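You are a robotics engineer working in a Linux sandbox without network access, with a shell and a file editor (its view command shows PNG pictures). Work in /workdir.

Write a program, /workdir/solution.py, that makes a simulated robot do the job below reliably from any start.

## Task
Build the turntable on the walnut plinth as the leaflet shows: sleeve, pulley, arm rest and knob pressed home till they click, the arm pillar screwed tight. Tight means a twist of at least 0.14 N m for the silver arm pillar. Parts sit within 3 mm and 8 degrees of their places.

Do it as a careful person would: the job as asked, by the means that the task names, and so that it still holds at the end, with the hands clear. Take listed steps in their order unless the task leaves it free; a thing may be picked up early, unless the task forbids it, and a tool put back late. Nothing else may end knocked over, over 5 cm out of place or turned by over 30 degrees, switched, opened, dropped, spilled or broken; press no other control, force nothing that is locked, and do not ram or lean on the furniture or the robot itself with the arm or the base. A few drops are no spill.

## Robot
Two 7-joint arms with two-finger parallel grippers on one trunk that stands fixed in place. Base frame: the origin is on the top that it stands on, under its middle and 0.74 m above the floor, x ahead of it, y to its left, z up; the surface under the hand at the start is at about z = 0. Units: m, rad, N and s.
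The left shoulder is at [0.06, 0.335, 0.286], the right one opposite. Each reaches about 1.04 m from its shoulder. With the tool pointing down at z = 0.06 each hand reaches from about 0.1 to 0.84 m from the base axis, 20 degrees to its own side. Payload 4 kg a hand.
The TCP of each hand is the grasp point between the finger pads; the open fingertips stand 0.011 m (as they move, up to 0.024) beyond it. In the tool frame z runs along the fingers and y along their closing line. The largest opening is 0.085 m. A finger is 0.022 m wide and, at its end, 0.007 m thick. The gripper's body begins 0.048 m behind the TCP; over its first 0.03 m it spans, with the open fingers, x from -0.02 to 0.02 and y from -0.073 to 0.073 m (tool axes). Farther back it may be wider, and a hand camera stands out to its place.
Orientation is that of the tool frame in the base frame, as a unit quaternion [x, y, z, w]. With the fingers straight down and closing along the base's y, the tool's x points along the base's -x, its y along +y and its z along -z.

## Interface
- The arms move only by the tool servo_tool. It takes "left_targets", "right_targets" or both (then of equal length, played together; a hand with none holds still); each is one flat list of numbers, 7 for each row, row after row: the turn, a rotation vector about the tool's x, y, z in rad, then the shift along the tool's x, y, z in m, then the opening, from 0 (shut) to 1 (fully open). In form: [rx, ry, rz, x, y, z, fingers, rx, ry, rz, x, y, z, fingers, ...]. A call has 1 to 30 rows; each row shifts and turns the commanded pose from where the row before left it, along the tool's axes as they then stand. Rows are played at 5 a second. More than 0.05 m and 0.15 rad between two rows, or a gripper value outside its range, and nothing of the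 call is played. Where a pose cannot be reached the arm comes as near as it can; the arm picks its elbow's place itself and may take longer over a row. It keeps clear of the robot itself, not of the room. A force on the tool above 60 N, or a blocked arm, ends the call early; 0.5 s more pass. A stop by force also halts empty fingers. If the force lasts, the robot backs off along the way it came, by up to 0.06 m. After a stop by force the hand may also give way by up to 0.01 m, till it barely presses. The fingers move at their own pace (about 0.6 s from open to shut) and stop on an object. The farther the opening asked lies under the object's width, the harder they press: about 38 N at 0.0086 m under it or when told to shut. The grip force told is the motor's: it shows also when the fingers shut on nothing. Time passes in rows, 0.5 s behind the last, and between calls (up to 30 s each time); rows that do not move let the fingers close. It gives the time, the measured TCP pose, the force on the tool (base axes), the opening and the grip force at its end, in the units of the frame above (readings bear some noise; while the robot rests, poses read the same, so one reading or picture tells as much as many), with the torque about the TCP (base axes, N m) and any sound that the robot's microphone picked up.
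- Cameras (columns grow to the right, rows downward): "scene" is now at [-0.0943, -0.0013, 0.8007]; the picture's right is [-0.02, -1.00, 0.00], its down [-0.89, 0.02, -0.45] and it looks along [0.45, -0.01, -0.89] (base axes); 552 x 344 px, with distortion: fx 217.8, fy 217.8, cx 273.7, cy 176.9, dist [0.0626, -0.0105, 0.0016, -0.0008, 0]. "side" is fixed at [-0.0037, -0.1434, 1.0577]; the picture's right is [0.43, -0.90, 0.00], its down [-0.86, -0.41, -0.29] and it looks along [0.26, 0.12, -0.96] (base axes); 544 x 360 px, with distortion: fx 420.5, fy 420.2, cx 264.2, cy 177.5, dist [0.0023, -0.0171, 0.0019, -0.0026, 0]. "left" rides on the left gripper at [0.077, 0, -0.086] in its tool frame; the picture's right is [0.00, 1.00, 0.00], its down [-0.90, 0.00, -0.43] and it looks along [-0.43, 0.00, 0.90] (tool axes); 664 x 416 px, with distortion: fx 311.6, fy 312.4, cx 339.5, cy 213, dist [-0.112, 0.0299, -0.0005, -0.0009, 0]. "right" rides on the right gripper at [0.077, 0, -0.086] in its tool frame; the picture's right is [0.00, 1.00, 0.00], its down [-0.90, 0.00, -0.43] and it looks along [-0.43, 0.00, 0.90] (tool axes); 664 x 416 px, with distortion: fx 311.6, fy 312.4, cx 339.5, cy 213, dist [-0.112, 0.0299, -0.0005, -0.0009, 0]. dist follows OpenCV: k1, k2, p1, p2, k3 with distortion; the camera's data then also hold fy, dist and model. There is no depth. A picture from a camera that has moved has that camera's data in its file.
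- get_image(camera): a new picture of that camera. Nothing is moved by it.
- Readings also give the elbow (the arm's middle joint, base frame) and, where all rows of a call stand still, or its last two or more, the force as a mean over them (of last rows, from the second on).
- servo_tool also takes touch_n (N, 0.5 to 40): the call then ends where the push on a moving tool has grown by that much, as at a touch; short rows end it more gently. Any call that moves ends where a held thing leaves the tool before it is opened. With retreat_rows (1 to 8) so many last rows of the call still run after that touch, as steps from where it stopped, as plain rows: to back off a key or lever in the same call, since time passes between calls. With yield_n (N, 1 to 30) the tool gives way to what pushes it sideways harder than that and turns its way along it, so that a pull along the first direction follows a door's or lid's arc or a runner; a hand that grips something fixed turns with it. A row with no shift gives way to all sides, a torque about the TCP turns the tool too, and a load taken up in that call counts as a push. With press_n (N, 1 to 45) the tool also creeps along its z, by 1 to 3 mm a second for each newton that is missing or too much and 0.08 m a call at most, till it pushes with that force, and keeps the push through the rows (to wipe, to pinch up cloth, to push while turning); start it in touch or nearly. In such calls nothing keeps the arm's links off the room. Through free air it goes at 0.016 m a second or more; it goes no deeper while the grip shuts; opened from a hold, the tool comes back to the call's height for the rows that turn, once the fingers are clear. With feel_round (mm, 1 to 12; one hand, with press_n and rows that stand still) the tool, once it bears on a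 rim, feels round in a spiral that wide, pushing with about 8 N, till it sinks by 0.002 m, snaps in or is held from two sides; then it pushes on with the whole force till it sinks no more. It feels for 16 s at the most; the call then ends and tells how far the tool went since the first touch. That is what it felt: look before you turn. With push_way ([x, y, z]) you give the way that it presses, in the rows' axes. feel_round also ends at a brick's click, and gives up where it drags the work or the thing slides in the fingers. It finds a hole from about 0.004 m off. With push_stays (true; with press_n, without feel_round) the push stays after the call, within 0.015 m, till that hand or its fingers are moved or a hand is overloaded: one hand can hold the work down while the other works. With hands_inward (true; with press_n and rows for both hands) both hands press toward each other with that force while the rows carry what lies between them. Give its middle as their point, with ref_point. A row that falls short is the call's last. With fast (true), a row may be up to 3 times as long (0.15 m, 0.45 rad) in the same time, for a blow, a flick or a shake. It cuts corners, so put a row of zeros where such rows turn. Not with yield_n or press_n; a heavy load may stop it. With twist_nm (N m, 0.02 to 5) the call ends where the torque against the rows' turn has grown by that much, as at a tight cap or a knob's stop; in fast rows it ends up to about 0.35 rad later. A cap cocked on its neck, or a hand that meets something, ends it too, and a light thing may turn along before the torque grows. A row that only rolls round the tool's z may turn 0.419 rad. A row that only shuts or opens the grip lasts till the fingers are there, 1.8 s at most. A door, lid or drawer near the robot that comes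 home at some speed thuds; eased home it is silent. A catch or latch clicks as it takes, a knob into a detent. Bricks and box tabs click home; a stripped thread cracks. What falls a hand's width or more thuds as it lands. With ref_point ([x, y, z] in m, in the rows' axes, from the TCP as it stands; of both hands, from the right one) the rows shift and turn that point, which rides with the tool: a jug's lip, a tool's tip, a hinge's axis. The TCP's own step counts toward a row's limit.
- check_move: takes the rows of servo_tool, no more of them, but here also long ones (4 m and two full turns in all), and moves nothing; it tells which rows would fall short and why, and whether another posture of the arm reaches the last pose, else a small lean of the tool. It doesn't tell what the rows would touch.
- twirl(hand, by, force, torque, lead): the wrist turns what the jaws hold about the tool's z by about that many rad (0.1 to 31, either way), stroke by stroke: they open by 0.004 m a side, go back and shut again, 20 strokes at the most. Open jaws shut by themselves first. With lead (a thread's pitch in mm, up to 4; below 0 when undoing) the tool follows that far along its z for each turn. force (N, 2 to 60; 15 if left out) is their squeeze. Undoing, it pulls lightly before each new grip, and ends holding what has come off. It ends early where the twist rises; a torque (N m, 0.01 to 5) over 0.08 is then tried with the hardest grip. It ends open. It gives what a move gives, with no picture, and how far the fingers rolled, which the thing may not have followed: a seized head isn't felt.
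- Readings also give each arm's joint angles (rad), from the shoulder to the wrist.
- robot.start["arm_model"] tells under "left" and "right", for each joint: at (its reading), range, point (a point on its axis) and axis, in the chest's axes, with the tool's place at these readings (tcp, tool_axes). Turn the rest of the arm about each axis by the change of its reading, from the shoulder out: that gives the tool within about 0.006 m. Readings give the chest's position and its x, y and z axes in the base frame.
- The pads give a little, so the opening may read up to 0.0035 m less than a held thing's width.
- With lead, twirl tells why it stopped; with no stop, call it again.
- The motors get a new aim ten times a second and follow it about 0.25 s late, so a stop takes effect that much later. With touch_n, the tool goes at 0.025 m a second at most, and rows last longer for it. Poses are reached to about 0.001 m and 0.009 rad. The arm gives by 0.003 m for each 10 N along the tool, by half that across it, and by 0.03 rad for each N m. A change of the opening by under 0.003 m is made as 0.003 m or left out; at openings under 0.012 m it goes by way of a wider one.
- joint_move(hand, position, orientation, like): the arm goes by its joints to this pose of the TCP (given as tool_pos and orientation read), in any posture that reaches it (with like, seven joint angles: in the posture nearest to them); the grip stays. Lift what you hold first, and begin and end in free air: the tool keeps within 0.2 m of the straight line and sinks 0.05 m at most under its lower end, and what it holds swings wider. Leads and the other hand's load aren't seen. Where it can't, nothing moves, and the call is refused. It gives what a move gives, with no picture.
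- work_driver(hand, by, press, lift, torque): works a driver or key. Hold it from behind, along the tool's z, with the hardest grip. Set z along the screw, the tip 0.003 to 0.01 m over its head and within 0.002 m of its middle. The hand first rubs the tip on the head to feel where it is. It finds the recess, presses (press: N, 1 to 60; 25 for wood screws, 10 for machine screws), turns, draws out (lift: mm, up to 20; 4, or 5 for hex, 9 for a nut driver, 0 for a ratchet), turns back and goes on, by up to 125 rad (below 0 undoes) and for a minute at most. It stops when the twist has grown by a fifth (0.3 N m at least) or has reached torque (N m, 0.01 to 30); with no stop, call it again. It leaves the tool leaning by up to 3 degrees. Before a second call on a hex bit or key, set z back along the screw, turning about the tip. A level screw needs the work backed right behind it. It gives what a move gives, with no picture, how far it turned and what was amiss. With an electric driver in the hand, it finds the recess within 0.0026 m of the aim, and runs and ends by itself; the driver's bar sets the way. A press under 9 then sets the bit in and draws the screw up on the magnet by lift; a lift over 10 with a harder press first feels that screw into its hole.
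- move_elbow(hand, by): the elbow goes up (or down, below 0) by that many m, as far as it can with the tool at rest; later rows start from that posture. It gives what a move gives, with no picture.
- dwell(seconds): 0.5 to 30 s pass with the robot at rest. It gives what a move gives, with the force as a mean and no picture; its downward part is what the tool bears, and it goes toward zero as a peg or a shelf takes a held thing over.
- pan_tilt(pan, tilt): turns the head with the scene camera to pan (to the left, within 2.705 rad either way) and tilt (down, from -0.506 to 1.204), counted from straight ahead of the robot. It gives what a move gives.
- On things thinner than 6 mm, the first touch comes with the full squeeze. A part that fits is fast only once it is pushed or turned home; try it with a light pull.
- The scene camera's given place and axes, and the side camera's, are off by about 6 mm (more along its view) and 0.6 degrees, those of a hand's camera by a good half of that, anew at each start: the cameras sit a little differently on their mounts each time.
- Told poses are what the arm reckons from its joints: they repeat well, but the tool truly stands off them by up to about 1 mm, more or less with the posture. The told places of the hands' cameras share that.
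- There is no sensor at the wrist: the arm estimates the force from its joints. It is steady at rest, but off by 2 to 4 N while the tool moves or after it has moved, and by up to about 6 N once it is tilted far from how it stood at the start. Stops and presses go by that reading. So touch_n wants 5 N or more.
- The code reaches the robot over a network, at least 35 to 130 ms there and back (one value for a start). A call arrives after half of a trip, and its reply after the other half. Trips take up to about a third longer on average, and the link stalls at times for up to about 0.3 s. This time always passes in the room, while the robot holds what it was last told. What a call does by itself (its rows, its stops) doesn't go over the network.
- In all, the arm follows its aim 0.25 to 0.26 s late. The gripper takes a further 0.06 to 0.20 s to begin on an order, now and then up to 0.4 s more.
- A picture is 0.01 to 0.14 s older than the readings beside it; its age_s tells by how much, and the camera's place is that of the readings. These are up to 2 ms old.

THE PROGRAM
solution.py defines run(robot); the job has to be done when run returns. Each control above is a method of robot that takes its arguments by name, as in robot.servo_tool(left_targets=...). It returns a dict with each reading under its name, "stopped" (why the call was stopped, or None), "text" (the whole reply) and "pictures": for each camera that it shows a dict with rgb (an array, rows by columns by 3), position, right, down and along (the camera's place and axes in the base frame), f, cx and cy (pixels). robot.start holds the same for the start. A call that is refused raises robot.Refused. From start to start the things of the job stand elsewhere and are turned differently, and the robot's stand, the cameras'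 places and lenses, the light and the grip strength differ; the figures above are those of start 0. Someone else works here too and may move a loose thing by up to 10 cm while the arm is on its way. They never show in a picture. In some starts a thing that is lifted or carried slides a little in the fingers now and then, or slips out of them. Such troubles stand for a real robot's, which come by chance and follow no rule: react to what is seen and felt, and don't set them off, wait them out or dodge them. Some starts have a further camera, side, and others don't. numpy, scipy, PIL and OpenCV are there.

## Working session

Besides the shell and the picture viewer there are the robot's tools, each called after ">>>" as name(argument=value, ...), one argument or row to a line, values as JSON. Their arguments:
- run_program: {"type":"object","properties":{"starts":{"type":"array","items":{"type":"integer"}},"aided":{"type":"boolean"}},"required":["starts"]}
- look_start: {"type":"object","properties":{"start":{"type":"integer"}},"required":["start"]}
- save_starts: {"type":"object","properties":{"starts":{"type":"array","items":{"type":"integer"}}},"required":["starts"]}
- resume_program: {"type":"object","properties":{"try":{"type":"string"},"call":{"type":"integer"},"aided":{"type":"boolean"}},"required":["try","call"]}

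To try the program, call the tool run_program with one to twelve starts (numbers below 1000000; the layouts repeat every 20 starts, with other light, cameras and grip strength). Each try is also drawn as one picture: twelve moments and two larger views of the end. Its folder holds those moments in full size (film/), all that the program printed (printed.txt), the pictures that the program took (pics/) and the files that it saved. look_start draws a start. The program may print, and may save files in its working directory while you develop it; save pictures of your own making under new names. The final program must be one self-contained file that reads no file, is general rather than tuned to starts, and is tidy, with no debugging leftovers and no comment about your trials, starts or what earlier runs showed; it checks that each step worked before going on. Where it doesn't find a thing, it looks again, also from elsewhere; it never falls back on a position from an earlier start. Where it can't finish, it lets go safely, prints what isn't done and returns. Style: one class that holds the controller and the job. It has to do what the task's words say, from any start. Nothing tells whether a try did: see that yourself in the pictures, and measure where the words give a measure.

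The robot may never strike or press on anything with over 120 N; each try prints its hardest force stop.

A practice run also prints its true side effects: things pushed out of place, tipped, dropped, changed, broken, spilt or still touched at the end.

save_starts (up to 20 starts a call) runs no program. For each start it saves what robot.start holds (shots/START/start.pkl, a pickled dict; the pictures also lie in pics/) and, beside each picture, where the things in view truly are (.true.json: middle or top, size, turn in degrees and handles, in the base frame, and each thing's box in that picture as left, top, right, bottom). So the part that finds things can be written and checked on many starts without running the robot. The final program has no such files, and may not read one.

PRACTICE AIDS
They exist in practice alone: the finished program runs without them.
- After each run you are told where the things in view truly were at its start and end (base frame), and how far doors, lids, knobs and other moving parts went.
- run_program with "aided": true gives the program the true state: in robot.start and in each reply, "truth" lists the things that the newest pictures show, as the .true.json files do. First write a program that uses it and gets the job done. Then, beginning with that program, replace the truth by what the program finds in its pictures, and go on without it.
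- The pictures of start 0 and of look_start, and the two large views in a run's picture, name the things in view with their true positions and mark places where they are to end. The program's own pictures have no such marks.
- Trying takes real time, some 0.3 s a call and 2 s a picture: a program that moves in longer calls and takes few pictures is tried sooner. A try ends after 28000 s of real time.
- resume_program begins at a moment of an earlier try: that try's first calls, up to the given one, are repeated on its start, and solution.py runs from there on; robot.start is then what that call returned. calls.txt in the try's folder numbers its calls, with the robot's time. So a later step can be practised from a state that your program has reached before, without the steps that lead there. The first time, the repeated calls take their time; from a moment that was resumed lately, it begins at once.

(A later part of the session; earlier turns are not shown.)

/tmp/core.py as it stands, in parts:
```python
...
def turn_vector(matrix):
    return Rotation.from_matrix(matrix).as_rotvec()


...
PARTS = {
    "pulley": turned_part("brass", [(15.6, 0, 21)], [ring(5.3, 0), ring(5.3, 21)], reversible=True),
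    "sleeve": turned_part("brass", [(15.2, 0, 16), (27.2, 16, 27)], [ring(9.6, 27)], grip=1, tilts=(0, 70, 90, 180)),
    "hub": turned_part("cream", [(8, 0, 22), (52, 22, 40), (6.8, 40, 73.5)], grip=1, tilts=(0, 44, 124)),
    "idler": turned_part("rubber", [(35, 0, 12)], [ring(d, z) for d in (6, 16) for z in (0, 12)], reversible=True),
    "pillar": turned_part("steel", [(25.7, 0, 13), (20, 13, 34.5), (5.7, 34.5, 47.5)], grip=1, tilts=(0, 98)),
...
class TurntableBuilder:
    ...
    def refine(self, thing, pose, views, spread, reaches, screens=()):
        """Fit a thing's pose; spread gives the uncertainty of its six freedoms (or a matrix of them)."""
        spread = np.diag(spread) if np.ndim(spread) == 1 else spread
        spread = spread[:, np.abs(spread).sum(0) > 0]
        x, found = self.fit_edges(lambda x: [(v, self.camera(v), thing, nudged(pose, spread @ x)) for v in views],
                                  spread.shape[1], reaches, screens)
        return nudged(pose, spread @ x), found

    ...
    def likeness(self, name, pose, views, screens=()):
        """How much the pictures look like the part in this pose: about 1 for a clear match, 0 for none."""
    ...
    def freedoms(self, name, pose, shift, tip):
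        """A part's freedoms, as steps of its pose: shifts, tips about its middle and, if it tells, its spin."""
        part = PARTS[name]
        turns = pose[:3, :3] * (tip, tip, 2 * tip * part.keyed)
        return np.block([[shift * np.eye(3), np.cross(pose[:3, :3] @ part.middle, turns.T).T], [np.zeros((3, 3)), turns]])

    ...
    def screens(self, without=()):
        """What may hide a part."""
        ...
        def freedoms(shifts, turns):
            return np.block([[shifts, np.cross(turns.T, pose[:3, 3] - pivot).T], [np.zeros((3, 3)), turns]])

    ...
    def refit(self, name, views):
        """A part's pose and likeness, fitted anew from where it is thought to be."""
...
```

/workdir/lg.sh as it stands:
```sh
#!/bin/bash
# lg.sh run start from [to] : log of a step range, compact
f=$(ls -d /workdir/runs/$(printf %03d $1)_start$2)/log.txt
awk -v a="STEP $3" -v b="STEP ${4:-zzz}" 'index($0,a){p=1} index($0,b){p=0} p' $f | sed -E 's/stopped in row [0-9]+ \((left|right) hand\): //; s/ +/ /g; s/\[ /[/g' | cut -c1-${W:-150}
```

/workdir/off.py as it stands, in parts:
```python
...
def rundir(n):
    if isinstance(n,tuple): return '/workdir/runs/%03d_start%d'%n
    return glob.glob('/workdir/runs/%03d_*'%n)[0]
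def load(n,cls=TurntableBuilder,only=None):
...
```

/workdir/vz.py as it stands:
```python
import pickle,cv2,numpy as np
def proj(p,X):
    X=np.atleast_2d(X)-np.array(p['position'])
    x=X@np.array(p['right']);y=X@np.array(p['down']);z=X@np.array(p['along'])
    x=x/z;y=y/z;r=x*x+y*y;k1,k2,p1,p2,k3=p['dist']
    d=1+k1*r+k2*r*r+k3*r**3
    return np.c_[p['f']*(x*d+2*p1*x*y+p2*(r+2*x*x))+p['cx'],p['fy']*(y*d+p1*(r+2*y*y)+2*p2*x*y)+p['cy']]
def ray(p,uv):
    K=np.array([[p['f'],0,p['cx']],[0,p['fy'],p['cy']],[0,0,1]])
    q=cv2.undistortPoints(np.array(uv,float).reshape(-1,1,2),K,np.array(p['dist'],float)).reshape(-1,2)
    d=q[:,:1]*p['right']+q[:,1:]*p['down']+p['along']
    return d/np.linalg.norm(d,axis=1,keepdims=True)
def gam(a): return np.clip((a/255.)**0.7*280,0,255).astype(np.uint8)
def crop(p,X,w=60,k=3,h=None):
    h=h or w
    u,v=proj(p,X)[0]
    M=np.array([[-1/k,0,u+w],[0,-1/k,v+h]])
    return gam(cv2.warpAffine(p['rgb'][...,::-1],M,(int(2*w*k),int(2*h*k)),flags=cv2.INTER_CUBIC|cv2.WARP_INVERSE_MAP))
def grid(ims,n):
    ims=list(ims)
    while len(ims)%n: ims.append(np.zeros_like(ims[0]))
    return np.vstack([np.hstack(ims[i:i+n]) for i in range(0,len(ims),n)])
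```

>>> run_program(
  starts=[80,82,83,86,87,88],
  aided=true,
)

```text
start 80: the program ran to its end; ended at 1036 s after 612 calls; force stops 0; side effects: none; picture: runs/032_start80/film.png
truly, at the start (base frame, m): walnut plinth middle [0.347, 0.08, 0.042], turned -90.0 degrees; rubber idler wheel middle [0.363, -0.302, 0.015], turned -78.0 degrees; brass counterweight middle [0.086, -0.139, 0.006], turned -73.0 degrees; yellow singles adapter middle [0.422, -0.188, 0.014], turned -131.0 degrees; black record weight middle [0.546, -0.18, 0.014], turned -45.0 degrees; cream drive hub middle [0.46, -0.289, 0.046], turned -136.0 degrees; spoked platter middle [0.335, 0.38, 0.022], turned -90.0 degrees; tonearm middle [0.349, -0.115, 0.033], turned -90.0 degrees; brass bearing sleeve middle [0.178, 0.029, 0.014], turned 92.0 degrees; brass motor pulley middle [0.273, -0.292, 0.017], turned -88.0 degrees; black arm rest middle [0.239, -0.376, 0.008], turned 38.0 degrees; teal speed knob middle [0.146, -0.106, 0.009], turned -118.0 degrees; silver arm pillar middle [0.3, -0.24, 0.033], turned -90.0 degrees; turntable leaflet middle [0.613, 0.087, 0.133], turned -92.0 degrees; turntable project board middle [0.335, 0.08, 0.017], turned -90.0 degrees; yellow t-shirt middle [0.384, -0.45, 0.035], its own corners (two of the hem, then the upper outer ends) [[0.303, -0.445, 0.002], [0.379, -0.427, 0.001], [0.4, -0.548, 0.001], [0.323, -0.377, 0.003]], the middle of its top edge [0.476, -0.503, 0.002], 17% lying open
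truly, at the end (base frame, m): walnut plinth middle [0.347, 0.08, 0.042], turned -90.0 degrees; rubber idler wheel middle [0.382, 0.142, 0.068], turned -33.0 degrees; brass counterweight middle [0.434, -0.033, 0.098], turned -28.0 degrees; yellow singles adapter middle [0.356, 0.107, 0.095], turned -116.0 degrees; black record weight middle [0.356, 0.107, 0.114], turned -30.0 degrees; cream drive hub middle [0.356, 0.107, 0.077], turned -92.0 degrees; spoked platter middle [0.356, 0.107, 0.085], turned -89.0 degrees; tonearm middle [0.349, -0.032, 0.097], turned -91.0 degrees; brass bearing sleeve middle [0.355, 0.107, 0.049], turned 121.0 degrees; brass motor pulley middle [0.398, 0.164, 0.062], turned 159.0 degrees; black arm rest middle [0.317, -0.032, 0.07], turned 88.0 degrees; teal speed knob middle [0.267, 0.2, 0.06], turned -74.0 degrees; silver arm pillar middle [0.405, -0.032, 0.075], turned -75.0 degrees; yellow t-shirt middle [0.384, -0.45, 0.035], its own corners (two of the hem, then the upper outer ends) [[0.303, -0.445, 0.002], [0.379, -0.427, 0.001], [0.4, -0.548, 0.001], [0.323, -0.377, 0.003]], the middle of its top edge [0.476, -0.503, 0.002], 17% lying open; green shorts middle [0.364, 0.614, 0.033], its own corners (two of the hem, then the upper outer ends) [[0.354, 0.568, 0.001], [0.484, 0.577, 0.001], [0.483, 0.682, 0.006], [0.334, 0.707, 0.002]], the middle of its top edge [0.44, 0.634, 0.001], 18% lying open
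truly, parts that move: filament printer bed slides from 0 (shut) to 130 (open) mm: 0 at the start, 0 to 0 on the way, 0 at the end
Setback: the platter is no longer where it was.
The turntable is built.

start 82: the program ran to its end; ended at 936 s after 555 calls; force stops 0; side effects: none; picture: runs/032_start82/film.png
truly, at the start (base frame, m): walnut plinth middle [0.347, 0.23, 0.042], turned -90.0 degrees; rubber idler wheel middle [0.212, -0.107, 0.015], turned -16.0 degrees; brass counterweight middle [0.217, 0.045, 0.015], turned 160.0 degrees; yellow singles adapter middle [0.107, -0.243, 0.005], turned -23.0 degrees; black record weight middle [0.538, -0.052, 0.014], turned 115.0 degrees; cream drive hub middle [0.501, -0.141, 0.037], turned 171.0 degrees; spoked platter middle [0.335, 0.53, 0.022], turned -90.0 degrees; tonearm middle [0.349, 0.035, 0.033], turned -90.0 degrees; brass bearing sleeve middle [0.233, -0.071, 0.021], turned -42.0 degrees; brass motor pulley middle [0.203, -0.163, 0.017], turned 61.0 degrees; black arm rest middle [0.171, -0.152, 0.008], turned -168.0 degrees; teal speed knob middle [0.05, 0.09, 0.009], turned 166.0 degrees; silver arm pillar middle [0.3, -0.09, 0.033], turned -90.0 degrees; turntable leaflet middle [0.59, 0.219, 0.133], turned -90.0 degrees; yellow t-shirt middle [0.384, -0.3, 0.035], its own corners (two of the hem, then the upper outer ends) [[0.303, -0.295, 0.002], [0.379, -0.277, 0.001], [0.4, -0.398, 0.001], [0.323, -0.227, 0.003]], the middle of its top edge [0.476, -0.353, 0.002], 17% lying open; filament printer power switch middle [0.802, 0.502, 0.105], slid to 0.0 (shut 0.0, open 0.014)
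truly, at the end (base frame, m): walnut plinth middle [0.347, 0.23, 0.042], turned -90.0 degrees; rubber idler wheel middle [0.382, 0.293, 0.068], turned 44.0 degrees; brass counterweight middle [0.433, 0.117, 0.098], turned -138.0 degrees; yellow singles adapter middle [0.356, 0.257, 0.095], turned -8.0 degrees; black record weight middle [0.355, 0.257, 0.114], turned 146.0 degrees; cream drive hub middle [0.355, 0.257, 0.077], turned -143.0 degrees; spoked platter middle [0.356, 0.257, 0.085], turned -90.0 degrees; tonearm middle [0.349, 0.119, 0.097], turned -91.0 degrees; brass bearing sleeve middle [0.355, 0.257, 0.049], turned -96.0 degrees; brass motor pulley middle [0.398, 0.314, 0.062], turned 156.0 degrees; black arm rest middle [0.317, 0.118, 0.07], turned -90.0 degrees; teal speed knob middle [0.267, 0.35, 0.06], turned 61.0 degrees; silver arm pillar middle [0.405, 0.118, 0.075], turned -60.0 degrees; yellow t-shirt middle [0.384, -0.3, 0.035], its own corners (two of the hem, then the upper outer ends) [[0.303, -0.295, 0.002], [0.379, -0.277, 0.001], [0.4, -0.398, 0.001], [0.323, -0.227, 0.003]], the middle of its top edge [0.476, -0.353, 0.002], 17% lying open; green shorts middle [0.364, 0.764, 0.033], its own corners (two of the hem, then the upper outer ends) [[0.354, 0.718, 0.001], [0.484, 0.727, 0.001], [0.483, 0.832, 0.006], [0.334, 0.857, 0.002]], the middle of its top edge [0.44, 0.784, 0.001], 18% lying open
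truly, parts that move: filament printer power switch slides from 0 (shut) to 14 (open) mm: 0 at the start, 0 to 0 on the way, 0 at the end; filament dryer power switch slides from 0 (shut) to 14 (open) mm: 0 at the start, 0 to 0 on the way, 0 at the end; filament printer bed slides from 0 (shut) to 130 (open) mm: 0 at the start, 0 to 0 on the way, 0 at the end; filament printer start key slides from 0 (shut) to 3 (open) mm: -0 at the start, -0 to -0 on the way, -0 at the end
The turntable is built.

start 83: the program ran to its end; ended at 855 s after 556 calls; force stops 0; side effects: none; picture: runs/032_start83/film.png
truly, at the start (base frame, m): walnut plinth middle [0.347, 0.08, 0.042], turned -90.0 degrees; rubber idler wheel middle [0.221, -0.348, 0.012], turned 55.0 degrees; brass counterweight middle [0.268, -0.197, 0.015], turned 107.0 degrees; yellow singles adapter middle [0.519, -0.155, 0.005], turned -87.0 degrees; black record weight middle [0.37, -0.305, 0.023], turned -90.0 degrees; cream drive hub middle [0.355, -0.238, 0.046], turned 80.0 degrees; spoked platter middle [0.335, 0.38, 0.022], turned -90.0 degrees; tonearm middle [0.349, -0.115, 0.033], turned -90.0 degrees; brass bearing sleeve middle [0.157, -0.141, 0.014], turned -115.0 degrees; brass motor pulley middle [0.164, -0.334, 0.008], turned -76.0 degrees; black arm rest middle [0.433, -0.314, 0.017], turned -106.0 degrees; teal speed knob middle [0.221, -0.127, 0.018], turned -160.0 degrees; silver arm pillar middle [0.3, -0.24, 0.033], turned -90.0 degrees; yellow t-shirt middle [0.384, -0.45, 0.035], its own corners (two of the hem, then the upper outer ends) [[0.303, -0.445, 0.002], [0.379, -0.427, 0.001], [0.4, -0.548, 0.001], [0.323, -0.377, 0.003]], the middle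 of its top edge [0.476, -0.503, 0.002], 17% lying open; turntable project board middle [0.335, 0.08, 0.017], turned -90.0 degrees; turntable leaflet middle [0.6, 0.111, 0.133], turned -93.0 degrees
truly, at the end (base frame, m): walnut plinth middle [0.347, 0.08, 0.042], turned -90.0 degrees; rubber idler wheel middle [0.382, 0.143, 0.068], turned 30.0 degrees; brass counterweight middle [0.434, -0.033, 0.098], turned 136.0 degrees; yellow singles adapter middle [0.356, 0.107, 0.095], turned -47.0 degrees; black record weight middle [0.355, 0.107, 0.114], turned -43.0 degrees; cream drive hub middle [0.356, 0.107, 0.077], turned 108.0 degrees; spoked platter middle [0.356, 0.107, 0.085], turned -90.0 degrees; tonearm middle [0.349, -0.032, 0.097], turned -91.0 degrees; brass bearing sleeve middle [0.355, 0.107, 0.049], turned -71.0 degrees; brass motor pulley middle [0.398, 0.164, 0.062], turned 163.0 degrees; black arm rest middle [0.317, -0.032, 0.07], turned 90.0 degrees; teal speed knob middle [0.267, 0.2, 0.06], turned -85.0 degrees; silver arm pillar middle [0.405, -0.032, 0.075], turned -75.0 degrees; yellow t-shirt middle [0.384, -0.45, 0.035], its own corners (two of the hem, then the upper outer ends) [[0.303, -0.445, 0.002], [0.379, -0.427, 0.001], [0.4, -0.548, 0.001], [0.323, -0.377, 0.003]], the middle of its top edge [0.476, -0.503, 0.002], 17% lying open; green shorts middle [0.364, 0.614, 0.033], its own corners (two of the hem, then the upper outer ends) [[0.354, 0.568, 0.001], [0.484, 0.577, 0.001], [0.483, 0.682, 0.006], [0.334, 0.707, 0.002]], the middle of its top edge [0.44, 0.634, 0.001], 18% lying open
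truly, parts that move: filament dryer power switch slides from 0 (shut) to 14 (open) mm: 0 at the start, 0 to 0 on the way, 0 at the end; filament printer start key slides from 0 (shut) to 3 (open) mm: -0 at the start, -0 to -0 on the way, -0 at the end; filament printer power switch slides from 0 (shut) to 14 (open) mm: 0 at the start, 0 to 0 on the way, 0 at the end; filament printer bed slides from 0 (shut) to 130 (open) mm: 0 at the start, 0 to 0 on the way, 0 at the end
Setback: the fingers met something above the adapter.
The turntable is built.

start 86: the program ran to its end; ended at 851 s after 513 calls; force stops 0; side effects: none; picture: runs/032_start86/film.png
truly, at the start (base frame, m): walnut plinth middle [0.347, 0.13, 0.042], turned -90.0 degrees; rubber idler wheel middle [0.311, -0.242, 0.015], turned 89.0 degrees; brass counterweight middle [0.058, -0.076, 0.006], turned 139.0 degrees; yellow singles adapter middle [0.373, -0.266, 0.014], turned -4.0 degrees; black record weight middle [0.225, -0.195, 0.023], turned 41.0 degrees; cream drive hub middle [0.484, -0.191, 0.037], turned 113.0 degrees; spoked platter middle [0.335, 0.43, 0.022], turned -90.0 degrees; tonearm middle [0.349, -0.065, 0.033], turned -90.0 degrees; brass bearing sleeve middle [0.382, -0.12, 0.023], turned -43.0 degrees; brass motor pulley middle [0.47, -0.106, 0.017], turned -9.0 degrees; black arm rest middle [0.169, -0.239, 0.008], turned 118.0 degrees; teal speed knob middle [0.179, -0.003, 0.009], turned -22.0 degrees; silver arm pillar middle [0.3, -0.19, 0.033], turned -90.0 degrees; turntable leaflet middle [0.607, 0.146, 0.133], turned -91.0 degrees; turntable project board middle [0.335, 0.13, 0.017], turned -90.0 degrees; yellow t-shirt middle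 [0.384, -0.4, 0.035], its own corners (two of the hem, then the upper outer ends) [[0.303, -0.395, 0.002], [0.379, -0.377, 0.001], [0.4, -0.498, 0.001], [0.323, -0.327, 0.003]], the middle of its top edge [0.476, -0.453, 0.002], 17% lying open
truly, at the end (base frame, m): walnut plinth middle [0.347, 0.13, 0.042], turned -90.0 degrees; rubber idler wheel middle [0.382, 0.192, 0.068], turned 165.0 degrees; brass counterweight middle [0.434, 0.017, 0.098], turned -176.0 degrees; yellow singles adapter middle [0.355, 0.157, 0.095], turned 26.0 degrees; black record weight middle [0.356, 0.157, 0.114], turned 80.0 degrees; cream drive hub middle [0.355, 0.157, 0.077], turned 158.0 degrees; spoked platter middle [0.356, 0.157, 0.085], turned -90.0 degrees; tonearm middle [0.349, 0.018, 0.097], turned -91.0 degrees; brass bearing sleeve middle [0.355, 0.157, 0.049], turned 174.0 degrees; brass motor pulley middle [0.398, 0.214, 0.062], turned -19.0 degrees; black arm rest middle [0.317, 0.018, 0.07], turned 90.0 degrees; teal speed knob middle [0.267, 0.25, 0.06], turned -22.0 degrees; silver arm pillar middle [0.405, 0.018, 0.075], turned -60.0 degrees; yellow t-shirt middle [0.384, -0.4, 0.035], its own corners (two of the hem, then the upper outer ends) [[0.303, -0.395, 0.002], [0.379, -0.377, 0.001], [0.4, -0.498, 0.001], [0.323, -0.327, 0.003]], the middle of its top edge [0.476, -0.453, 0.002], 17% lying open; green shorts middle [0.364, 0.664, 0.033], its own corners (two of the hem, then the upper outer ends) [[0.354, 0.618, 0.001], [0.484, 0.627, 0.001], [0.483, 0.732, 0.006], [0.334, 0.757, 0.002]], the middle of its top edge [0.44, 0.684, 0.001], 18% lying open
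truly, parts that move: filament printer start key slides from 0 (shut) to 3 (open) mm: -0 at the start, -0 to -0 on the way, -0 at the end; filament printer power switch slides from 0 (shut) to 14 (open) mm: 0 at the start, 0 to 0 on the way, 0 at the end; dehumidifier power switch slides from 0 (shut) to 14 (open) mm: 0 at the start, 0 to 0 on the way, 0 at the end
The turntable is built.

start 87: the program ran to its end; ended at 971 s after 585 calls; force stops 0; side effects: none; picture: runs/032_start87/film.png
truly, at the start (base frame, m): walnut plinth middle [0.356, 0.036, 0.042], turned -88.0 degrees; rubber idler wheel middle [0.242, -0.305, 0.015], turned 148.0 degrees; brass counterweight middle [0.323, -0.209, 0.015], turned 106.0 degrees; yellow singles adapter middle [0.389, -0.283, 0.014], turned -88.0 degrees; black record weight middle [0.359, -0.35, 0.023], turned 165.0 degrees; cream drive hub middle [0.488, -0.255, 0.046], turned -53.0 degrees; spoked platter middle [0.334, 0.336, 0.022], turned -88.0 degrees; tonearm middle [0.364, -0.158, 0.033], turned -88.0 degrees; brass bearing sleeve middle [0.224, -0.199, 0.023], turned -47.0 degrees; brass motor pulley middle [0.237, -0.385, 0.017], turned 108.0 degrees; black arm rest middle [0.467, -0.348, 0.017], turned -51.0 degrees; teal speed knob middle [0.211, 0.03, 0.018], turned -15.0 degrees; silver arm pillar middle [0.319, -0.285, 0.033], turned -88.0 degrees; yellow t-shirt middle [0.384, -0.5, 0.035], its own corners (two of the hem, then the upper outer ends) [[0.303, -0.495, 0.002], [0.379, -0.477, 0.001], [0.4, -0.598, 0.001], [0.323, -0.427, 0.003]], the middle of its top edge [0.476, -0.553, 0.002], 17% lying open; turntable leaflet middle [0.614, 0.034, 0.133], turned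 -90.0 degrees; turntable project board middle [0.344, 0.036, 0.017], turned -88.0 degrees
truly, at the end (base frame, m): walnut plinth middle [0.356, 0.036, 0.042], turned -88.0 degrees; rubber idler wheel middle [0.389, 0.101, 0.068], turned 155.0 degrees; brass counterweight middle [0.446, -0.073, 0.098], turned 123.0 degrees; yellow singles adapter middle [0.364, 0.063, 0.095], turned -72.0 degrees; black record weight middle [0.364, 0.063, 0.114], turned -163.0 degrees; cream drive hub middle [0.363, 0.063, 0.077], turned -39.0 degrees; spoked platter middle [0.363, 0.064, 0.085], turned -88.0 degrees; tonearm middle [0.361, -0.076, 0.097], turned -88.0 degrees; brass bearing sleeve middle [0.363, 0.064, 0.049], turned -18.0 degrees; brass motor pulley middle [0.404, 0.122, 0.062], turned 52.0 degrees; black arm rest middle [0.329, -0.076, 0.07], turned 92.0 degrees; teal speed knob middle [0.272, 0.154, 0.06], turned -14.0 degrees; silver arm pillar middle [0.417, -0.074, 0.075], turned -73.0 degrees; green shorts middle [0.364, 0.564, 0.033], its own corners (two of the hem, then the upper outer ends) [[0.354, 0.518, 0.001], [0.484, 0.527, 0.001], [0.483, 0.632, 0.006], [0.334, 0.657, 0.002]], the middle of its top edge [0.44, 0.584, 0.001], 18% lying open; yellow t-shirt middle [0.384, -0.5, 0.035], its own corners (two of the hem, then the upper outer ends) [[0.303, -0.495, 0.002], [0.379, -0.477, 0.001], [0.4, -0.598, 0.001], [0.323, -0.427, 0.003]], the middle of its top edge [0.476, -0.553, 0.002], 17% lying open
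truly, parts that move: filament printer start key slides from 0 (shut) to 3 (open) mm: -0 at the start, -0 to -0 on the way, -0 at the end; filament printer bed slides from 0 (shut) to 130 (open) mm: 0 at the start, 0 to 0 on the way, 0 at the end
The turntable is built.

start 88: the program ran to its end; ended at 946 s after 577 calls; force stops 0; side effects: none; picture: runs/032_start88/film.png
truly, at the start (base frame, m): walnut plinth middle [0.347, 0.08, 0.042], turned -90.0 degrees; rubber idler wheel middle [0.177, -0.436, 0.006], turned -173.0 degrees; brass counterweight middle [0.201, -0.123, 0.015], turned 31.0 degrees; yellow singles adapter middle [0.421, -0.309, 0.014], turned 177.0 degrees; black record weight middle [0.645, -0.168, 0.014], turned 125.0 degrees; cream drive hub middle [0.382, -0.23, 0.038], turned -25.0 degrees; spoked platter middle [0.335, 0.38, 0.022], turned -90.0 degrees; tonearm middle [0.349, -0.115, 0.033], turned -90.0 degrees; brass bearing sleeve middle [0.209, 0.046, 0.023], turned 125.0 degrees; brass motor pulley middle [0.258, -0.263, 0.017], turned 77.0 degrees; black arm rest middle [0.469, -0.168, 0.017], turned -60.0 degrees; teal speed knob middle [0.329, -0.185, 0.018], turned 39.0 degrees; silver arm pillar middle [0.3, -0.24, 0.033], turned -90.0 degrees; turntable leaflet middle [0.595, 0.094, 0.133], turned -91.0 degrees; yellow t-shirt middle [0.384, -0.45, 0.035], its own corners (two of the hem, then the upper outer ends) [[0.303, -0.445, 0.002], [0.379, -0.427, 0.001], [0.4, -0.548, 0.001], [0.323, -0.377, 0.003]], the middle of its top edge [0.476, -0.503, 0.002], 17% lying open; turntable project board middle [0.335, 0.08, 0.017], turned -90.0 degrees
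truly, at the end (base frame, m): walnut plinth middle [0.347, 0.08, 0.042], turned -90.0 degrees; rubber idler wheel middle [0.382, 0.143, 0.068], turned -159.0 degrees; brass counterweight middle [0.434, -0.033, 0.098], turned 126.0 degrees; yellow singles adapter middle [0.356, 0.107, 0.095], turned -125.0 degrees; black record weight middle [0.355, 0.107, 0.114], turned 169.0 degrees; cream drive hub middle [0.356, 0.107, 0.077], turned 176.0 degrees; spoked platter middle [0.356, 0.107, 0.085], turned -90.0 degrees; tonearm middle [0.349, -0.031, 0.097], turned -91.0 degrees; brass bearing sleeve middle [0.355, 0.107, 0.049], turned 112.0 degrees; brass motor pulley middle [0.398, 0.164, 0.062], turned -135.0 degrees; black arm rest middle [0.317, -0.032, 0.07], turned 90.0 degrees; teal speed knob middle [0.267, 0.2, 0.06], turned 70.0 degrees; silver arm pillar middle [0.405, -0.032, 0.075], turned -76.0 degrees; yellow t-shirt middle [0.384, -0.45, 0.035], its own corners (two of the hem, then the upper outer ends) [[0.303, -0.445, 0.002], [0.379, -0.427, 0.001], [0.4, -0.548, 0.001], [0.323, -0.377, 0.003]], the middle of its top edge [0.476, -0.503, 0.002], 17% lying open; green shorts middle [0.364, 0.614, 0.033], its own corners (two of the hem, then the upper outer ends) [[0.354, 0.568, 0.001], [0.484, 0.577, 0.001], [0.483, 0.682, 0.006], [0.334, 0.707, 0.002]], the middle of its top edge [0.44, 0.634, 0.001], 18% lying open
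truly, parts that move: filament dryer power switch slides from 0 (shut) to 14 (open) mm: 0 at the start, 0 to 0 on the way, 0 at the end; filament printer bed slides from 0 (shut) to 130 (open) mm: 0 at the start, 0 to 0 on the way, 0 at the end; filament printer start key slides from 0 (shut) to 3 (open) mm: -0 at the start, -0 to -0 on the way, -0 at the end
Setback: the counterweight slipped out of the fingers.
The turntable is built.
```

```bash
cd /workdir; cat an.sh; ./an.sh 32 | cut -c1-220 | head -70
```

```text
#!/bin/bash
for d in /workdir/runs/$(printf %03d $1)_start${2:-*}; do echo "-- ${d##*/}"; grep -E "side view|REPORT|short|MOVED|NOTE|GONE|False|LOGERR|Error|feel|servo_tool|search" $d/log.txt | grep -v "heard: snap$\|unwind\|is built" | sed -E 's/ +/ /g; s/\[ /[/g; s/^\[[0-9]+ [0-9]+s /[/; s/row [0-9, ]+ \(/(/' | cut -c1-${W:-110}; done
-- 032_start80
[v28] there hub False -0.01 err[-0.1 -0.7 -0.2] tilt0/0
[v28] there knob False 0.19 err[0.3 -0.2 -0.7] tilt5/0
[v28] there weight False -0.08 err[-0.4 -0.9 0. ] tilt0/0
[v30] inspect tonearm -0.1 GONE
[v32] there pillar False -0.0 err[0. -0.4 -0.2] tilt0/0
[v39] there knob False 0.13 err[0.3 -0.2 -0.7] tilt5/0
[v46] there adapter False 0.07 err[-0.3 -0.6 0. ] tilt0/0
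[v46] there weight False -0.11 err[-0.4 -0.9 0. ] tilt0/0
[v46] there pillar False 0.08 err[0. -0.4 -0.2] tilt0/0
[v64] there counterweight False -0.07 err[0.3 0.1 0. ] tilt0/0
[v75] there weight False -0.12 err[-0.4 -0.9 0. ] tilt0/0
[v75] there weight False 0.14 err[-0.1 0.9 0. ] tilt0/0
[v75] search ['weight']
[v81] side view True
[v89] there platter False 0.1 err[1.4 -0.2 3.6] tilt0/0
[v89] REPORT Setback: the platter is no longer where it was.
[v91] search ['platter']
[v104] there adapter False 0.12 err[-0.3 -0.6 0. ] tilt0/0
[v118] servo_tool l [8.5 26.8 90.3] F [-1.4, 1.2, 3.4] w 0.0376 the left tool went since the first touch: [-0.
-- 032_start82
[v29] side view True
[v40] side view True
[v44] there pillar False 0.13 err[-0.7 -0.6 -0.2] tilt0/0
[v50] there counterweight False 0.14 err[-0.1 -0.3 0. ] tilt0/0
[v50] there pillar False 0.04 err[-0.7 -0.6 -0.2] tilt0/0
[v52] servo_tool l [35.9 62.8 61.9] F [-0.1, 0.5, 1.2] w 0.0361 the left tool went since the first touch: [-0.
[v75] servo_tool r [-27.7 -113.3 40.7] F [1.6, -3.4, 3.1] w 0.0161 the right tool went since the first touch: 
[v97] side view True
[v97] MOVED tonearm [0. 0. 3.] 3
[v98] MOVED tonearm [0. 0. -3.] 0
-- 032_start83
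[v23] short left hand would fall short: (row 1: joint 6 at its end (1 is at the shoulder); short by 0.013 m an
[v23] short left hand would fall short: (row 1: joint 6 at its end (1 is at the shoulder); short by 0.01 m and
[v27] there idler False 0.24 err[-0.5 0.1 0.2] tilt23/22
[v27] short left hand would fall short: (row 9: the arm would meet the robot's body; short by 0.0 m and 0.087 
[v29] MOVED rest [0. 2. 0.] 90
[v41] there idler False 0.03 err[-0.5 1.1 0.2] tilt23/22
[v41] there tonearm False 0.13 err[-0.3 0.1 -0. ] tilt0/0
[v41] there rest False -0.09 err[-1.3 -0.9 -0.3] tilt90/90
[v49] side view False
[v53] there weight False -0.04 err[-0.9 0.2 0. ] tilt0/0
[v53] there rest False 0.11 err[-1.3 -0.9 -0.3] tilt90/90
[v59] there counterweight False -0.01 err[-0.3 0.5 0. ] tilt0/0
[v82] there weight False -0.05 err[-0.9 0.2 0. ] tilt0/0
[v90] MOVED tonearm [1. 1. 3.] 3
[v90] MOVED tonearm [-1. -1. -2.] 1
[v95] REPORT Setback: the fingers met something above the adapter.
[v97] search ['adapter']
[v100] there weight False -0.01 err[-0.9 0.2 0. ] tilt0/0
[v104] servo_tool r [8.8 27.4 90.4] F [1.8, -2.6, 3.4] w 0.0368 the right tool went since the first touch: [-0
-- 032_start86
[v36] there idler False 0.08 err[0.1 -0.2 0. ] tilt0/0
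[v36] there hub False 0.19 err[0. 0.1 -0.2] tilt0/0
[v36] there tonearm False 0.18 err[0.1 -0.2 -1.3] tilt1/0
[v36] there pillar False 0.01 err[-0. -0.5 -0.2] tilt0/0
[v36] there rest False 0.17 err[0.2 0.1 -0.3] tilt90/89
[v36] inspect sleeve 0.02 GONE
[v36] search ['sleeve']
[v39] there pillar False 0.14 err[-0. -0.5 -0.2] tilt0/0
[v45] side view True
[v55] there rest False 0.18 err[0.2 0.1 -0.3] tilt90/89
[v61] there weight False 0.23 err[-0.3 -0.4 0. ] tilt0/0
[v61] there tonearm False 0.2 err[0.1 -0.2 -1.3] tilt1/0
[v61] there rest False 0.25 err[0.2 0.1 -0.3] tilt90/89
[v94] MOVED tonearm [0. 0. 3.] 2
[v95] MOVED tonearm [0. 0. -3.] 0
[v98] there weight False 0.13 err[-0.3 -0.4 0. ] tilt0/0
-- 032_start87
[v28] there idler False -0.05 err[0. -0.4 0. ] tilt0/0
```

```bash
cd /workdir && W=170 ./lg.sh 32 88 counterweight adapter | grep -v unwind | head -40; echo; W=170 ./lg.sh 32 83 adapter weight | grep -v unwind | head -30; echo; W=170 ./lg.sh 32 80 platter tonearm | grep -v unwind | head -24; echo;  W=170 ./lg.sh 32 86 sleeve hub | grep -v unwind | head -20; grep -n "finds sleeve\|inspect sleeve" runs/032_start86/log.txt
```

```text
[435 743s v87] == STEP counterweight
[441 750s v89] inspect counterweight 1.45 err[0.1 0.2 0. ] tilt0/0
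[443 753s v89] plan counterweight 6 l2.8/0>-0 [-0. -0. 20.] 41
[444 753s v90] there counterweight True 0.59 
[448 758s v90] gripped l [-145.4 -202.3 9. ] F [0.6, 0.5, -0.6] w 0.0247 
[451 761s v90] NOTE servo_tool the held thing left the tool
[451 761s v90] REPORT Setback: the counterweight slipped out of the fingers.
[458 768s v92] plinth [0.34 1.11 0. ] plinth [-0.53 -0.02 42. ] z[9. 75.] tilt0 yaw-90.0
[458 768s v92] search ['counterweight']
[465 776s v94] survey left 2
[468 784s v94] survey right 0
[468 784s v94] finds counterweight 2 1.00/1
[468 784s v94] stock missing []
[474 793s v96] inspect counterweight 1.05 err[0.2 -0.8 0.7] tilt90/90
[474 793s v96] plan counterweight 0 None None None
[478 806s v96] plan counterweight 28 l8.1/14>0 [4. -0. 18.5] 41
[479 806s v97] there counterweight True 1.02 
[484 812s v97] gripped l [-67.4 -179.1 21.7] F [-0.2, 1.4, 1.1] w 0.0247 
[488 818s v97] lower34.0/5 l [-215.5 -214.4 13.5] F [1.2, 0.9, 1.1] w 0.0247 touch
[490 821s v97] put l [-213.5 -213.9 81.9] F [-0.3, 0.2, -0.8] w 0.0369 
[496 826s v99] inspect counterweight 1.19 err[-0.2 -0.1 0.7] tilt90/90
[499 836s v99] plan counterweight 9 l4.3/52>38 [-2.9 -0. 18.7] 41
[500 836s v100] there counterweight True 0.92 
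[504 841s v100] gripped l [-215.2 -217.5 12.6] F [3.0, 2.6, 2.0] w 0.026 
[508 847s v101] drift [-0.5 0.3 0.7] 0.56
[508 847s v101] inhand [-0.4 0.3 0. ] [0. -0.2 -0. ] 0.62 err[-0.2 -0.5 0.4] tilt0/179
[511 852s v101] lower25.2/6 l [86.7 -112.6 92.4] F [-0.9, 0.1, 0.7] w 0.026 touch
[512 852s v102] upright counterweight 1.06 0.62 err[0.1 0.3 0.4] tilt0/180
[517 857s v103] drift [-0.2 0.1 0.8] 0.59
[517 857s v103] there counterweight True 1.1 
[517 857s v103] verify counterweight [87. -112.7 92.4] err[0.4 0.2 0.4] tilt0/180
[517 857s v103] == DONE counterweight counterweight [86.57 -112.95 98. ] z[92. 104.] tilt180 yaw126.0

[462 734s v92] == STEP adapter
[468 740s v94] inspect adapter 1.35 err[-0.7 -0.7 0. ] tilt0/0
[470 743s v94] plan adapter 6 l3.1/0>-0 [-0. -0. 19.9] 54
[471 743s v95] there adapter True 1.53 
[476 748s v95] REPORT Setback: the fingers met something above the adapter.
[483 754s v97] plinth [-0.11 -0.62 0. ] plinth [0.09 0.82 42. ] z[9. 75.] tilt0 yaw-90.0
[483 754s v97] search ['adapter']
[490 762s v99] survey left 2
[497 778s v100] survey right 1
[497 778s v100] there weight False -0.01 err[-0.9 0.2 0. ] tilt0/0
[497 778s v100] finds adapter 3 1.63/1
[497 778s v100] stock missing []
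[503 785s v102] inspect adapter 1.57 err[-0.6 0.2 0. ] tilt0/0
[505 789s v102] plan adapter 6 r3.1/0>-0 [-0. 0. 19.9] 54
[506 789s v103] there adapter True 1.29 
[510 794s v103] gripped r [182.1 -279.1 -0. ] F [1.5, -2.1, 3.3] w 0.0372 
[514 798s v104] drift [0.6 1.1 0.4] 0.74
[514 798s v104] inhand [0.7 0.3 -0.1] [-0. 0.8 0. ] 0.61 err[-0.7 -0.9 -0.2] tilt1/0
[518 802s v104] lower32.2/6 r [9.3 28.5 113.2] F [1.0, -2.6, 3.0] w 0.0368 touch
[519 803s v104] lower28.2/8 r [9.2 28.4 113.1] F [1.0, -2.5, 4.5] w 0.0368 touch
[520 807s v104] servo_tool r [8.8 27.4 90.4] F [1.8, -2.6, 3.4] w 0.0368 the right tool went since the first touch: [-0.0006, -0.001, -0.0227] | it sank and bears again, 
[521 808s v104] lower5.4/8 r [8.9 27.5 90.4] F [1.5, -3.5, 4.4] w 0.0368 touch
[522 808s v105] upright adapter 1.1 0.61 err[-0.2 -0.3 0.4] tilt0/0
[527 813s v106] drift [0.6 0.5 0.3] 0.68
[527 813s v106] there adapter True 1.44 
[527 813s v106] verify adapter [8.1 27. 89.6] err[-1. -0.9 -0.4] tilt0/0
[527 813s v106] == DONE adapter adapter [9.06 27.83 95. ] z[90. 100.] tilt0 yaw-47.0

[420 779s v86] == STEP platter
[426 787s v88] inspect platter 1.15 err[1.4 -0.6 3.5] tilt0/0
[433 806s v88] plan platter 6 l5.1/0>-0 [-6.5 -0. 18.7] 68
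[434 806s v89] there platter False 0.1 err[1.4 -0.2 3.6] tilt0/0
[434 806s v89] REPORT Setback: the platter is no longer where it was.
[441 814s v91] plinth [-1.51 0.3 0. ] plinth [0.86 0.35 42. ] z[9. 75.] tilt0 yaw-90.0
[441 814s v91] search ['platter']
[459 836s v96] survey left 5
[463 845s v96] survey right 0
[463 845s v96] finds platter 5 1.16/5
[463 845s v96] stock missing []
[470 861s v98] inspect platter 1.09 err[0.7 0.4 5.1] tilt0/0
[479 884s v98] plan platter 6 l5.0/0>-0 [-6.5 -0. 18.7] 68
[480 884s v99] there platter True 1.39 
[485 890s v99] gripped l [-12.6 300. 17.6] F [-0.9, 1.8, 3.7] w 0.052 
[489 894s v100] drift [0.1 0.3 -0.6] 0.66
[489 894s v100] inhand [-0. -0. -0.6] [-0.4 0.2 0.1] 0.63 err[-2.2 -0.3 5. ] tilt0/1
[493 900s v100] lower42.4/6 l [8. 28. 81.1] F [-0.8, 1.2, -0.4] w 0.052 touch
[494 900s v101] upright platter 1.11 0.63 err[-2. 0.6 5.2] tilt0/0
[499 905s v102] drift [0. 0.4 -0.2] 0.7
[499 905s v102] there platter True 1.59 
[499 905s v102] verify platter [7.9 27.6 80.3] err[-1.9 0.3 4.5] tilt0/0
[499 905s v102] == DONE platter platter [9.88 27.34 85. ] z[80. 90.] tilt0 yaw-89.0

[125 206s v32] == STEP sleeve
[137 222s v36] there idler False 0.08 err[0.1 -0.2 0. ] tilt0/0
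[137 222s v36] there hub False 0.19 err[0. 0.1 -0.2] tilt0/0
[137 222s v36] there tonearm False 0.18 err[0.1 -0.2 -1.3] tilt1/0
[137 222s v36] there pillar False 0.01 err[-0. -0.5 -0.2] tilt0/0
[137 222s v36] there rest False 0.17 err[0.2 0.1 -0.3] tilt90/89
[137 222s v36] inspect sleeve 0.02 GONE
[137 222s v36] search ['sleeve']
[144 233s v38] survey left 2
[151 249s v39] survey right 1
[151 249s v39] there pillar False 0.14 err[-0. -0.5 -0.2] tilt0/0
[151 249s v39] finds sleeve 3 1.02/1
[151 249s v39] stock missing []
[151 249s v39] plan sleeve 0 None None None
[153 257s v39] plan sleeve 16 r7.0/22>52 [-0.6 -0. 19. ] 43
[154 257s v40] there sleeve True 0.72 
[159 263s v40] gripped r [17.7 -326.8 16.3] F [-0.7, -1.9, 1.4] w 0.0267 
[163 272s v40] lower33.8/5 r [-25.3 -69.3 51.4] F [1.5, -0.9, 0.0] w 0.0267 touch
[165 275s v40] put r [-21. -84.2 133.8] F [0.7, -1.8, -1.3] w 0.0381 
[171 280s v42] inspect sleeve 1.07 err[-0.3 -0. -0.5] tilt0/0
10:[84 123s v25] finds sleeve 25 1.50/1 0.46/323
44:[137 222s v36] inspect sleeve 0.02 GONE
49:[151 249s v39] finds sleeve 3 1.02/1
57:[171 280s v42] inspect sleeve 1.07 err[-0.3 -0.  -0.5] tilt0/0
```

```bash
cd /workdir && cat show.py | head -30; sed -n '/== STEP platter/,/there platter True/p' runs/032_start80/log.txt | cut -c1-200 | head -12; python3 - <<'E'
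import pickle,cv2,numpy as np
d=pickle.load(open('runs/032_start80/dump.pkl','rb'))
s=d['shots']
for i in (86,87,88,98): print(i,s[i]['tag'],s[i]['hand'],s[i]['tool'][:3,3].round(4),s[i]['q'])
cv2.imwrite('v/t.png',np.hstack([s[88]['rgb'],s[98]['rgb']])[...,::-1])
E
```

```text
# show.py RUN START part:id ... (centre on truth of part; 'h' = in hand)
from off import *
import sys
ims=[]; r=None
for a in sys.argv[1:]:
    if '/' in a: r=tuple(map(int,a.split('/'))); d=pickle.load(open(rundir(r)+'/dump.pkl','rb')); b,_=load(r,only=lambda i,s:False); continue
    n,ids=a.split(':')
    for i in map(int,ids.split(',')):
        v=SimpleNamespace(**d['shots'][i]); c=carry(v.tool,(0,0,0.025)) if n=='h' else np.array(v.truth[n]['centre'])
        far=np.linalg.norm(b.camera(v)[:3,3]-c); w=(0.045 if n in('h','rest','hub') else 0.12 if n in ('tonearm','platter') else 0.028)*312/far
        im=overlay(b,v,[],150/w,c,w,text=f"{r[1]}:{i} {v.tag[:14]}"); ims.append(cv2.resize(im,(300,300)))
cv2.imwrite('v/a.png',grid(ims,min(5,len(ims))))
[420 779s v86] == STEP platter
[426 787s v88] inspect platter 1.15 err[ 1.4 -0.6  3.5] tilt0/0
[431 802s v88] unwind True [-2.39  0.06 -0.71  2.13  0.04  0.96 -0.04] [-2.4   0.02 -0.69  2.08  0.    1.05  0.01]
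[433 806s v88] plan platter 6 l5.1/0>-0 [-6.5 -0.  18.7] 68
[434 806s v89] there platter False 0.1 err[ 1.4 -0.2  3.6] tilt0/0
[434 806s v89] REPORT Setback: the platter is no longer where it was.
[441 814s v91] plinth [-1.51  0.3   0.  ] plinth [ 0.86  0.35 42.  ] z[ 9. 75.] tilt0 yaw-90.0
[441 814s v91] search ['platter']
[453 831s v94] unwind True [-1.23  0.56 -1.64  1.99  0.6   1.25  0.23] [-0.19  0.07 -0.09  2.02  0.01  1.05  0.95]
[459 836s v96] survey left 5
[463 845s v96] survey right 0
[463 845s v96] finds platter 5 1.16/5
86 inspect platter right [0.3104 0.2982 0.1229] [ 1.293  0.77   0.236  1.452 -0.468  0.532  0.504]
87 inspect platter right [0.2884 0.3671 0.124 ] [1.347 1.136 0.016 0.559 0.209 1.33  2.025]
88 grip platter left [0.3431 0.3799 0.0847] [-0.827  0.531 -0.86   2.311  0.75   0.593 -0.62 ]
98 grip platter left [0.3423 0.3822 0.085 ] [-0.232  0.375 -0.065  2.32   0.066  0.456  0.117]
```

View /workdir/v/t.png

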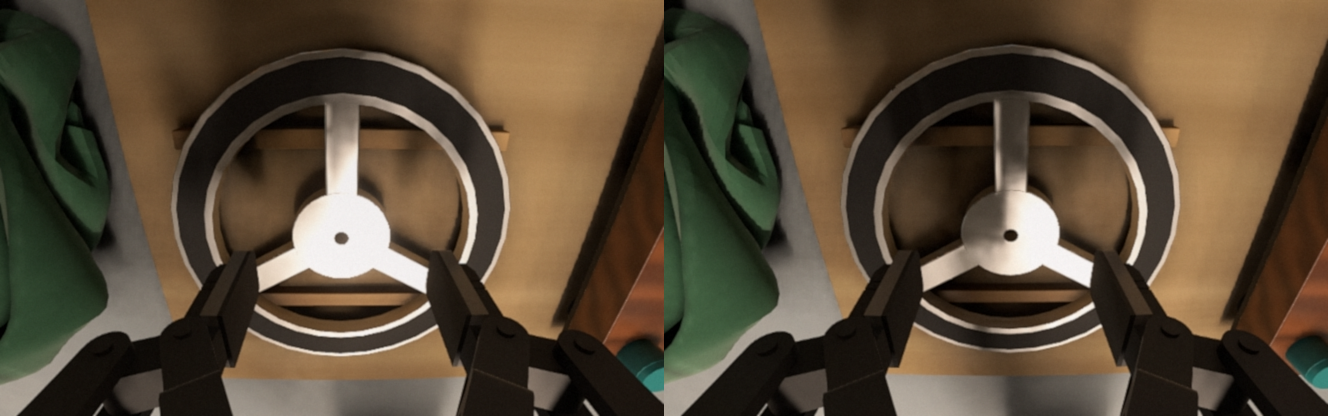

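```bash
cd /workdir && cat off.py | head -40; cat > t40.py <<'E'
from off import *
r=(32,80)
b,V=load(r,only=lambda i,s:i in (86,87,88,98))
cp=pickle.load(open(rundir(r)+'/cp_platter.pkl','rb'))
b.where=dict(cp['where']); b.fitted=cp['fitted']; b.plinth=cp['plinth']
V=[v for v in V if v is not None]
part=PARTS['platter']; S=b.screens(['platter'])
pose,c=b.refit('platter',V[:2]); print(c,pose[:3,3]*1e3,np.degrees(turn_vector(pose[:3,:3])))
for v in V[2:]:
  for sp,re in ((np.diag([0.002, 0.002, 0.0002, 0, 0, 0.01]),(5,3,2,2)),(np.diag([0.002, 0.002, 0.001, 0, 0, 0.01]),(8,5,3,2,2)),(b.freedoms('platter',pose,.002,.01),(5,3,2,2))):
    p=b.refine(part,pose,[v],sp,re,S)[0]; print((p-pose)[:3,3]*1e3,np.degrees(turn_vector(p[:3,:3])),b.likeness('platter',p,[v],S))
E
python3 t40.py
```

```text
import pickle, cv2, numpy as np, importlib, glob, time
from core import *
import core
from vz import gam, grid
np.set_printoptions(precision=2, suppress=True, linewidth=200)
class Fake:
    class Refused(Exception): pass
    def __init__(s,start): s.start=start
def rundir(n):
    if isinstance(n,tuple): return '/workdir/runs/%03d_start%d'%n
    return glob.glob('/workdir/runs/%03d_*'%n)[0]
def load(n,cls=TurntableBuilder,only=None):
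    d=pickle.load(open(rundir(n)+'/dump.pkl','rb'))
    d['start']['pictures']={h:dict(f=311.6,cx=339.5,cy=213,rgb=np.zeros((416,664,3))) for h in HANDS}
    b=cls(Fake(d['start'])); b.lens.update({s['hand']:s['lens'] for s in d['shots']})
    for k,v in d.items():
        if k not in('shots','start'): setattr(b,k,v)
    V=[]
    for i,s in enumerate(d['shots']):
        im=cv2.GaussianBlur(s['rgb'].astype(np.float32),(0,0),0.7)
        V.append(SimpleNamespace(**s,id=i,image=im,field=edge_field(im),materials=materials(im,edge_field(im))) if (only is None or only(i,s)) else None)
    return b,V
def overlay(b,v,things,k=1,center=None,w=80,col=(0,255,0),h=None,screens=(),text=None):
    img=gam(v.rgb[...,::-1]); cam=b.camera(v)
    if center is not None:
        c=project(v.lens,carry(inverse(cam),center)); h=h or w
        o=c-(w,h); size=(int(2*w*k),int(2*h*k))
    else: o=np.zeros(2); size=(int(img.shape[1]*k),int(img.shape[0]*k))
    M=np.array([[1/k,0,o[0]],[0,1/k,o[1]]])
    out=cv2.warpAffine(img,M,size,flags=cv2.INTER_CUBIC|cv2.WARP_INVERSE_MAP)
    cols=[col,(0,0,255),(255,0,255),(255,255,0),(0,255,255)]
    for t in things:
        th,pose=t[:2]
        e=b.seen_edges(v,cam,th,pose,screens)
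        if not len(e): continue
        px=(project(v.lens,carry(inverse(cam)@pose,e[:,:3]))-o)*k
        for p in px: cv2.circle(out,(int(round(p[0]*8)),int(round(p[1]*8))),6,t[2] if len(t)>2 else col,-1,cv2.LINE_AA,3)
    if text: cv2.putText(out,text,(3,14),0,0.45,(0,255,255),1,cv2.LINE_AA)
    return out
def tilt(pose): return np.degrees(angle_between(pose[:3, 2], EZ))
1.1467665310050579 [336.46 379.44  16.37] [-0.06 -0.43  0.04]
[0.   0.34 0.1 ] [-0.06 -0.43  0.25] 0.1015969141515833
[-3.22  0.36  1.53] [-0.06 -0.43  0.17] 1.307966900365451
[-1.1  -0.32  1.21] [0.89 1.52 1.15] 0.4242961041695841
[-0.08  0.32  0.04] [-0.07 -0.43 -0.3 ] 0.14073654816773598
[-3.27  0.29  1.27] [-0.07 -0.43 -0.17] 1.432839962178175
[-1.72  0.77  0.9 ] [-0.66  1.14 -0.85] 0.508431012516706
```

```bash
cd /workdir && sed -i 's/for sp,re in (.*/for sp,re in ((np.diag([0.002, 0.002, 0.0002, 0, 0, 0.01]),(8,5,3,2,2)),(np.diag([0.002, 0.002, 0.0002, 0, 0, 0.01]),(9,7,5,3,2,2))):/' t40.py && python3 t40.py; ./an.sh 32 87 | grep -v there; ./an.sh 32 88 | grep -v there; grep -h "there .* True" runs/03[12]_*/log.txt | awk '{print $5,$7}' | sort -k2 -n | head -12; grep -h "upright" runs/03[12]_*/log.txt | awk '{print $5,$6,$7}' | sort -k2 -n | head -8
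```

```text
1.1467665310050579 [336.46 379.44  16.37] [-0.06 -0.43  0.04]
[-3.31  0.34  1.1 ] [-0.06 -0.43  0.17] 1.1801815535461173
[-3.31  0.34  1.1 ] [-0.06 -0.43  0.17] 1.182441010775499
[-3.35  0.27  0.98] [-0.07 -0.43 -0.12] 1.3536373691605796
[-3.35  0.27  0.98] [-0.07 -0.43 -0.12] 1.3547496467849562
-- 032_start87
[v30] side view False
[v45] side view True
[v50] search ['pillar', 'weight']
[v87] side view True
[v96] side view True
[v103] side view True
[v110] side view True
[v110] servo_tool l [8.3 27.7 89.9] F [-0.6, -0.5, 1.8] w 0.038 the left tool went since the first touch: [-0.
-- 032_start88
[v31] side view False
[v39] side view True
[v59] side view True
[v90] NOTE servo_tool stopped in (left hand): the held thing left the tool
[v90] REPORT Setback: the counterweight slipped out of the fingers.
[v92] search ['counterweight']
rest 0.27
sleeve 0.32
knob 0.34
rest 0.36
sleeve 0.41
counterweight 0.43
weight 0.43
rest 0.44
tonearm 0.47
weight 0.48
weight 0.49
sleeve 0.5
knob 0.4 0.75
idler 0.63 0.48
knob 0.66 0.52
adapter 0.68 0.57
idler 0.68 0.49
adapter 0.69 0.54
pulley 0.69 0.41
rest 0.71 0.26
```

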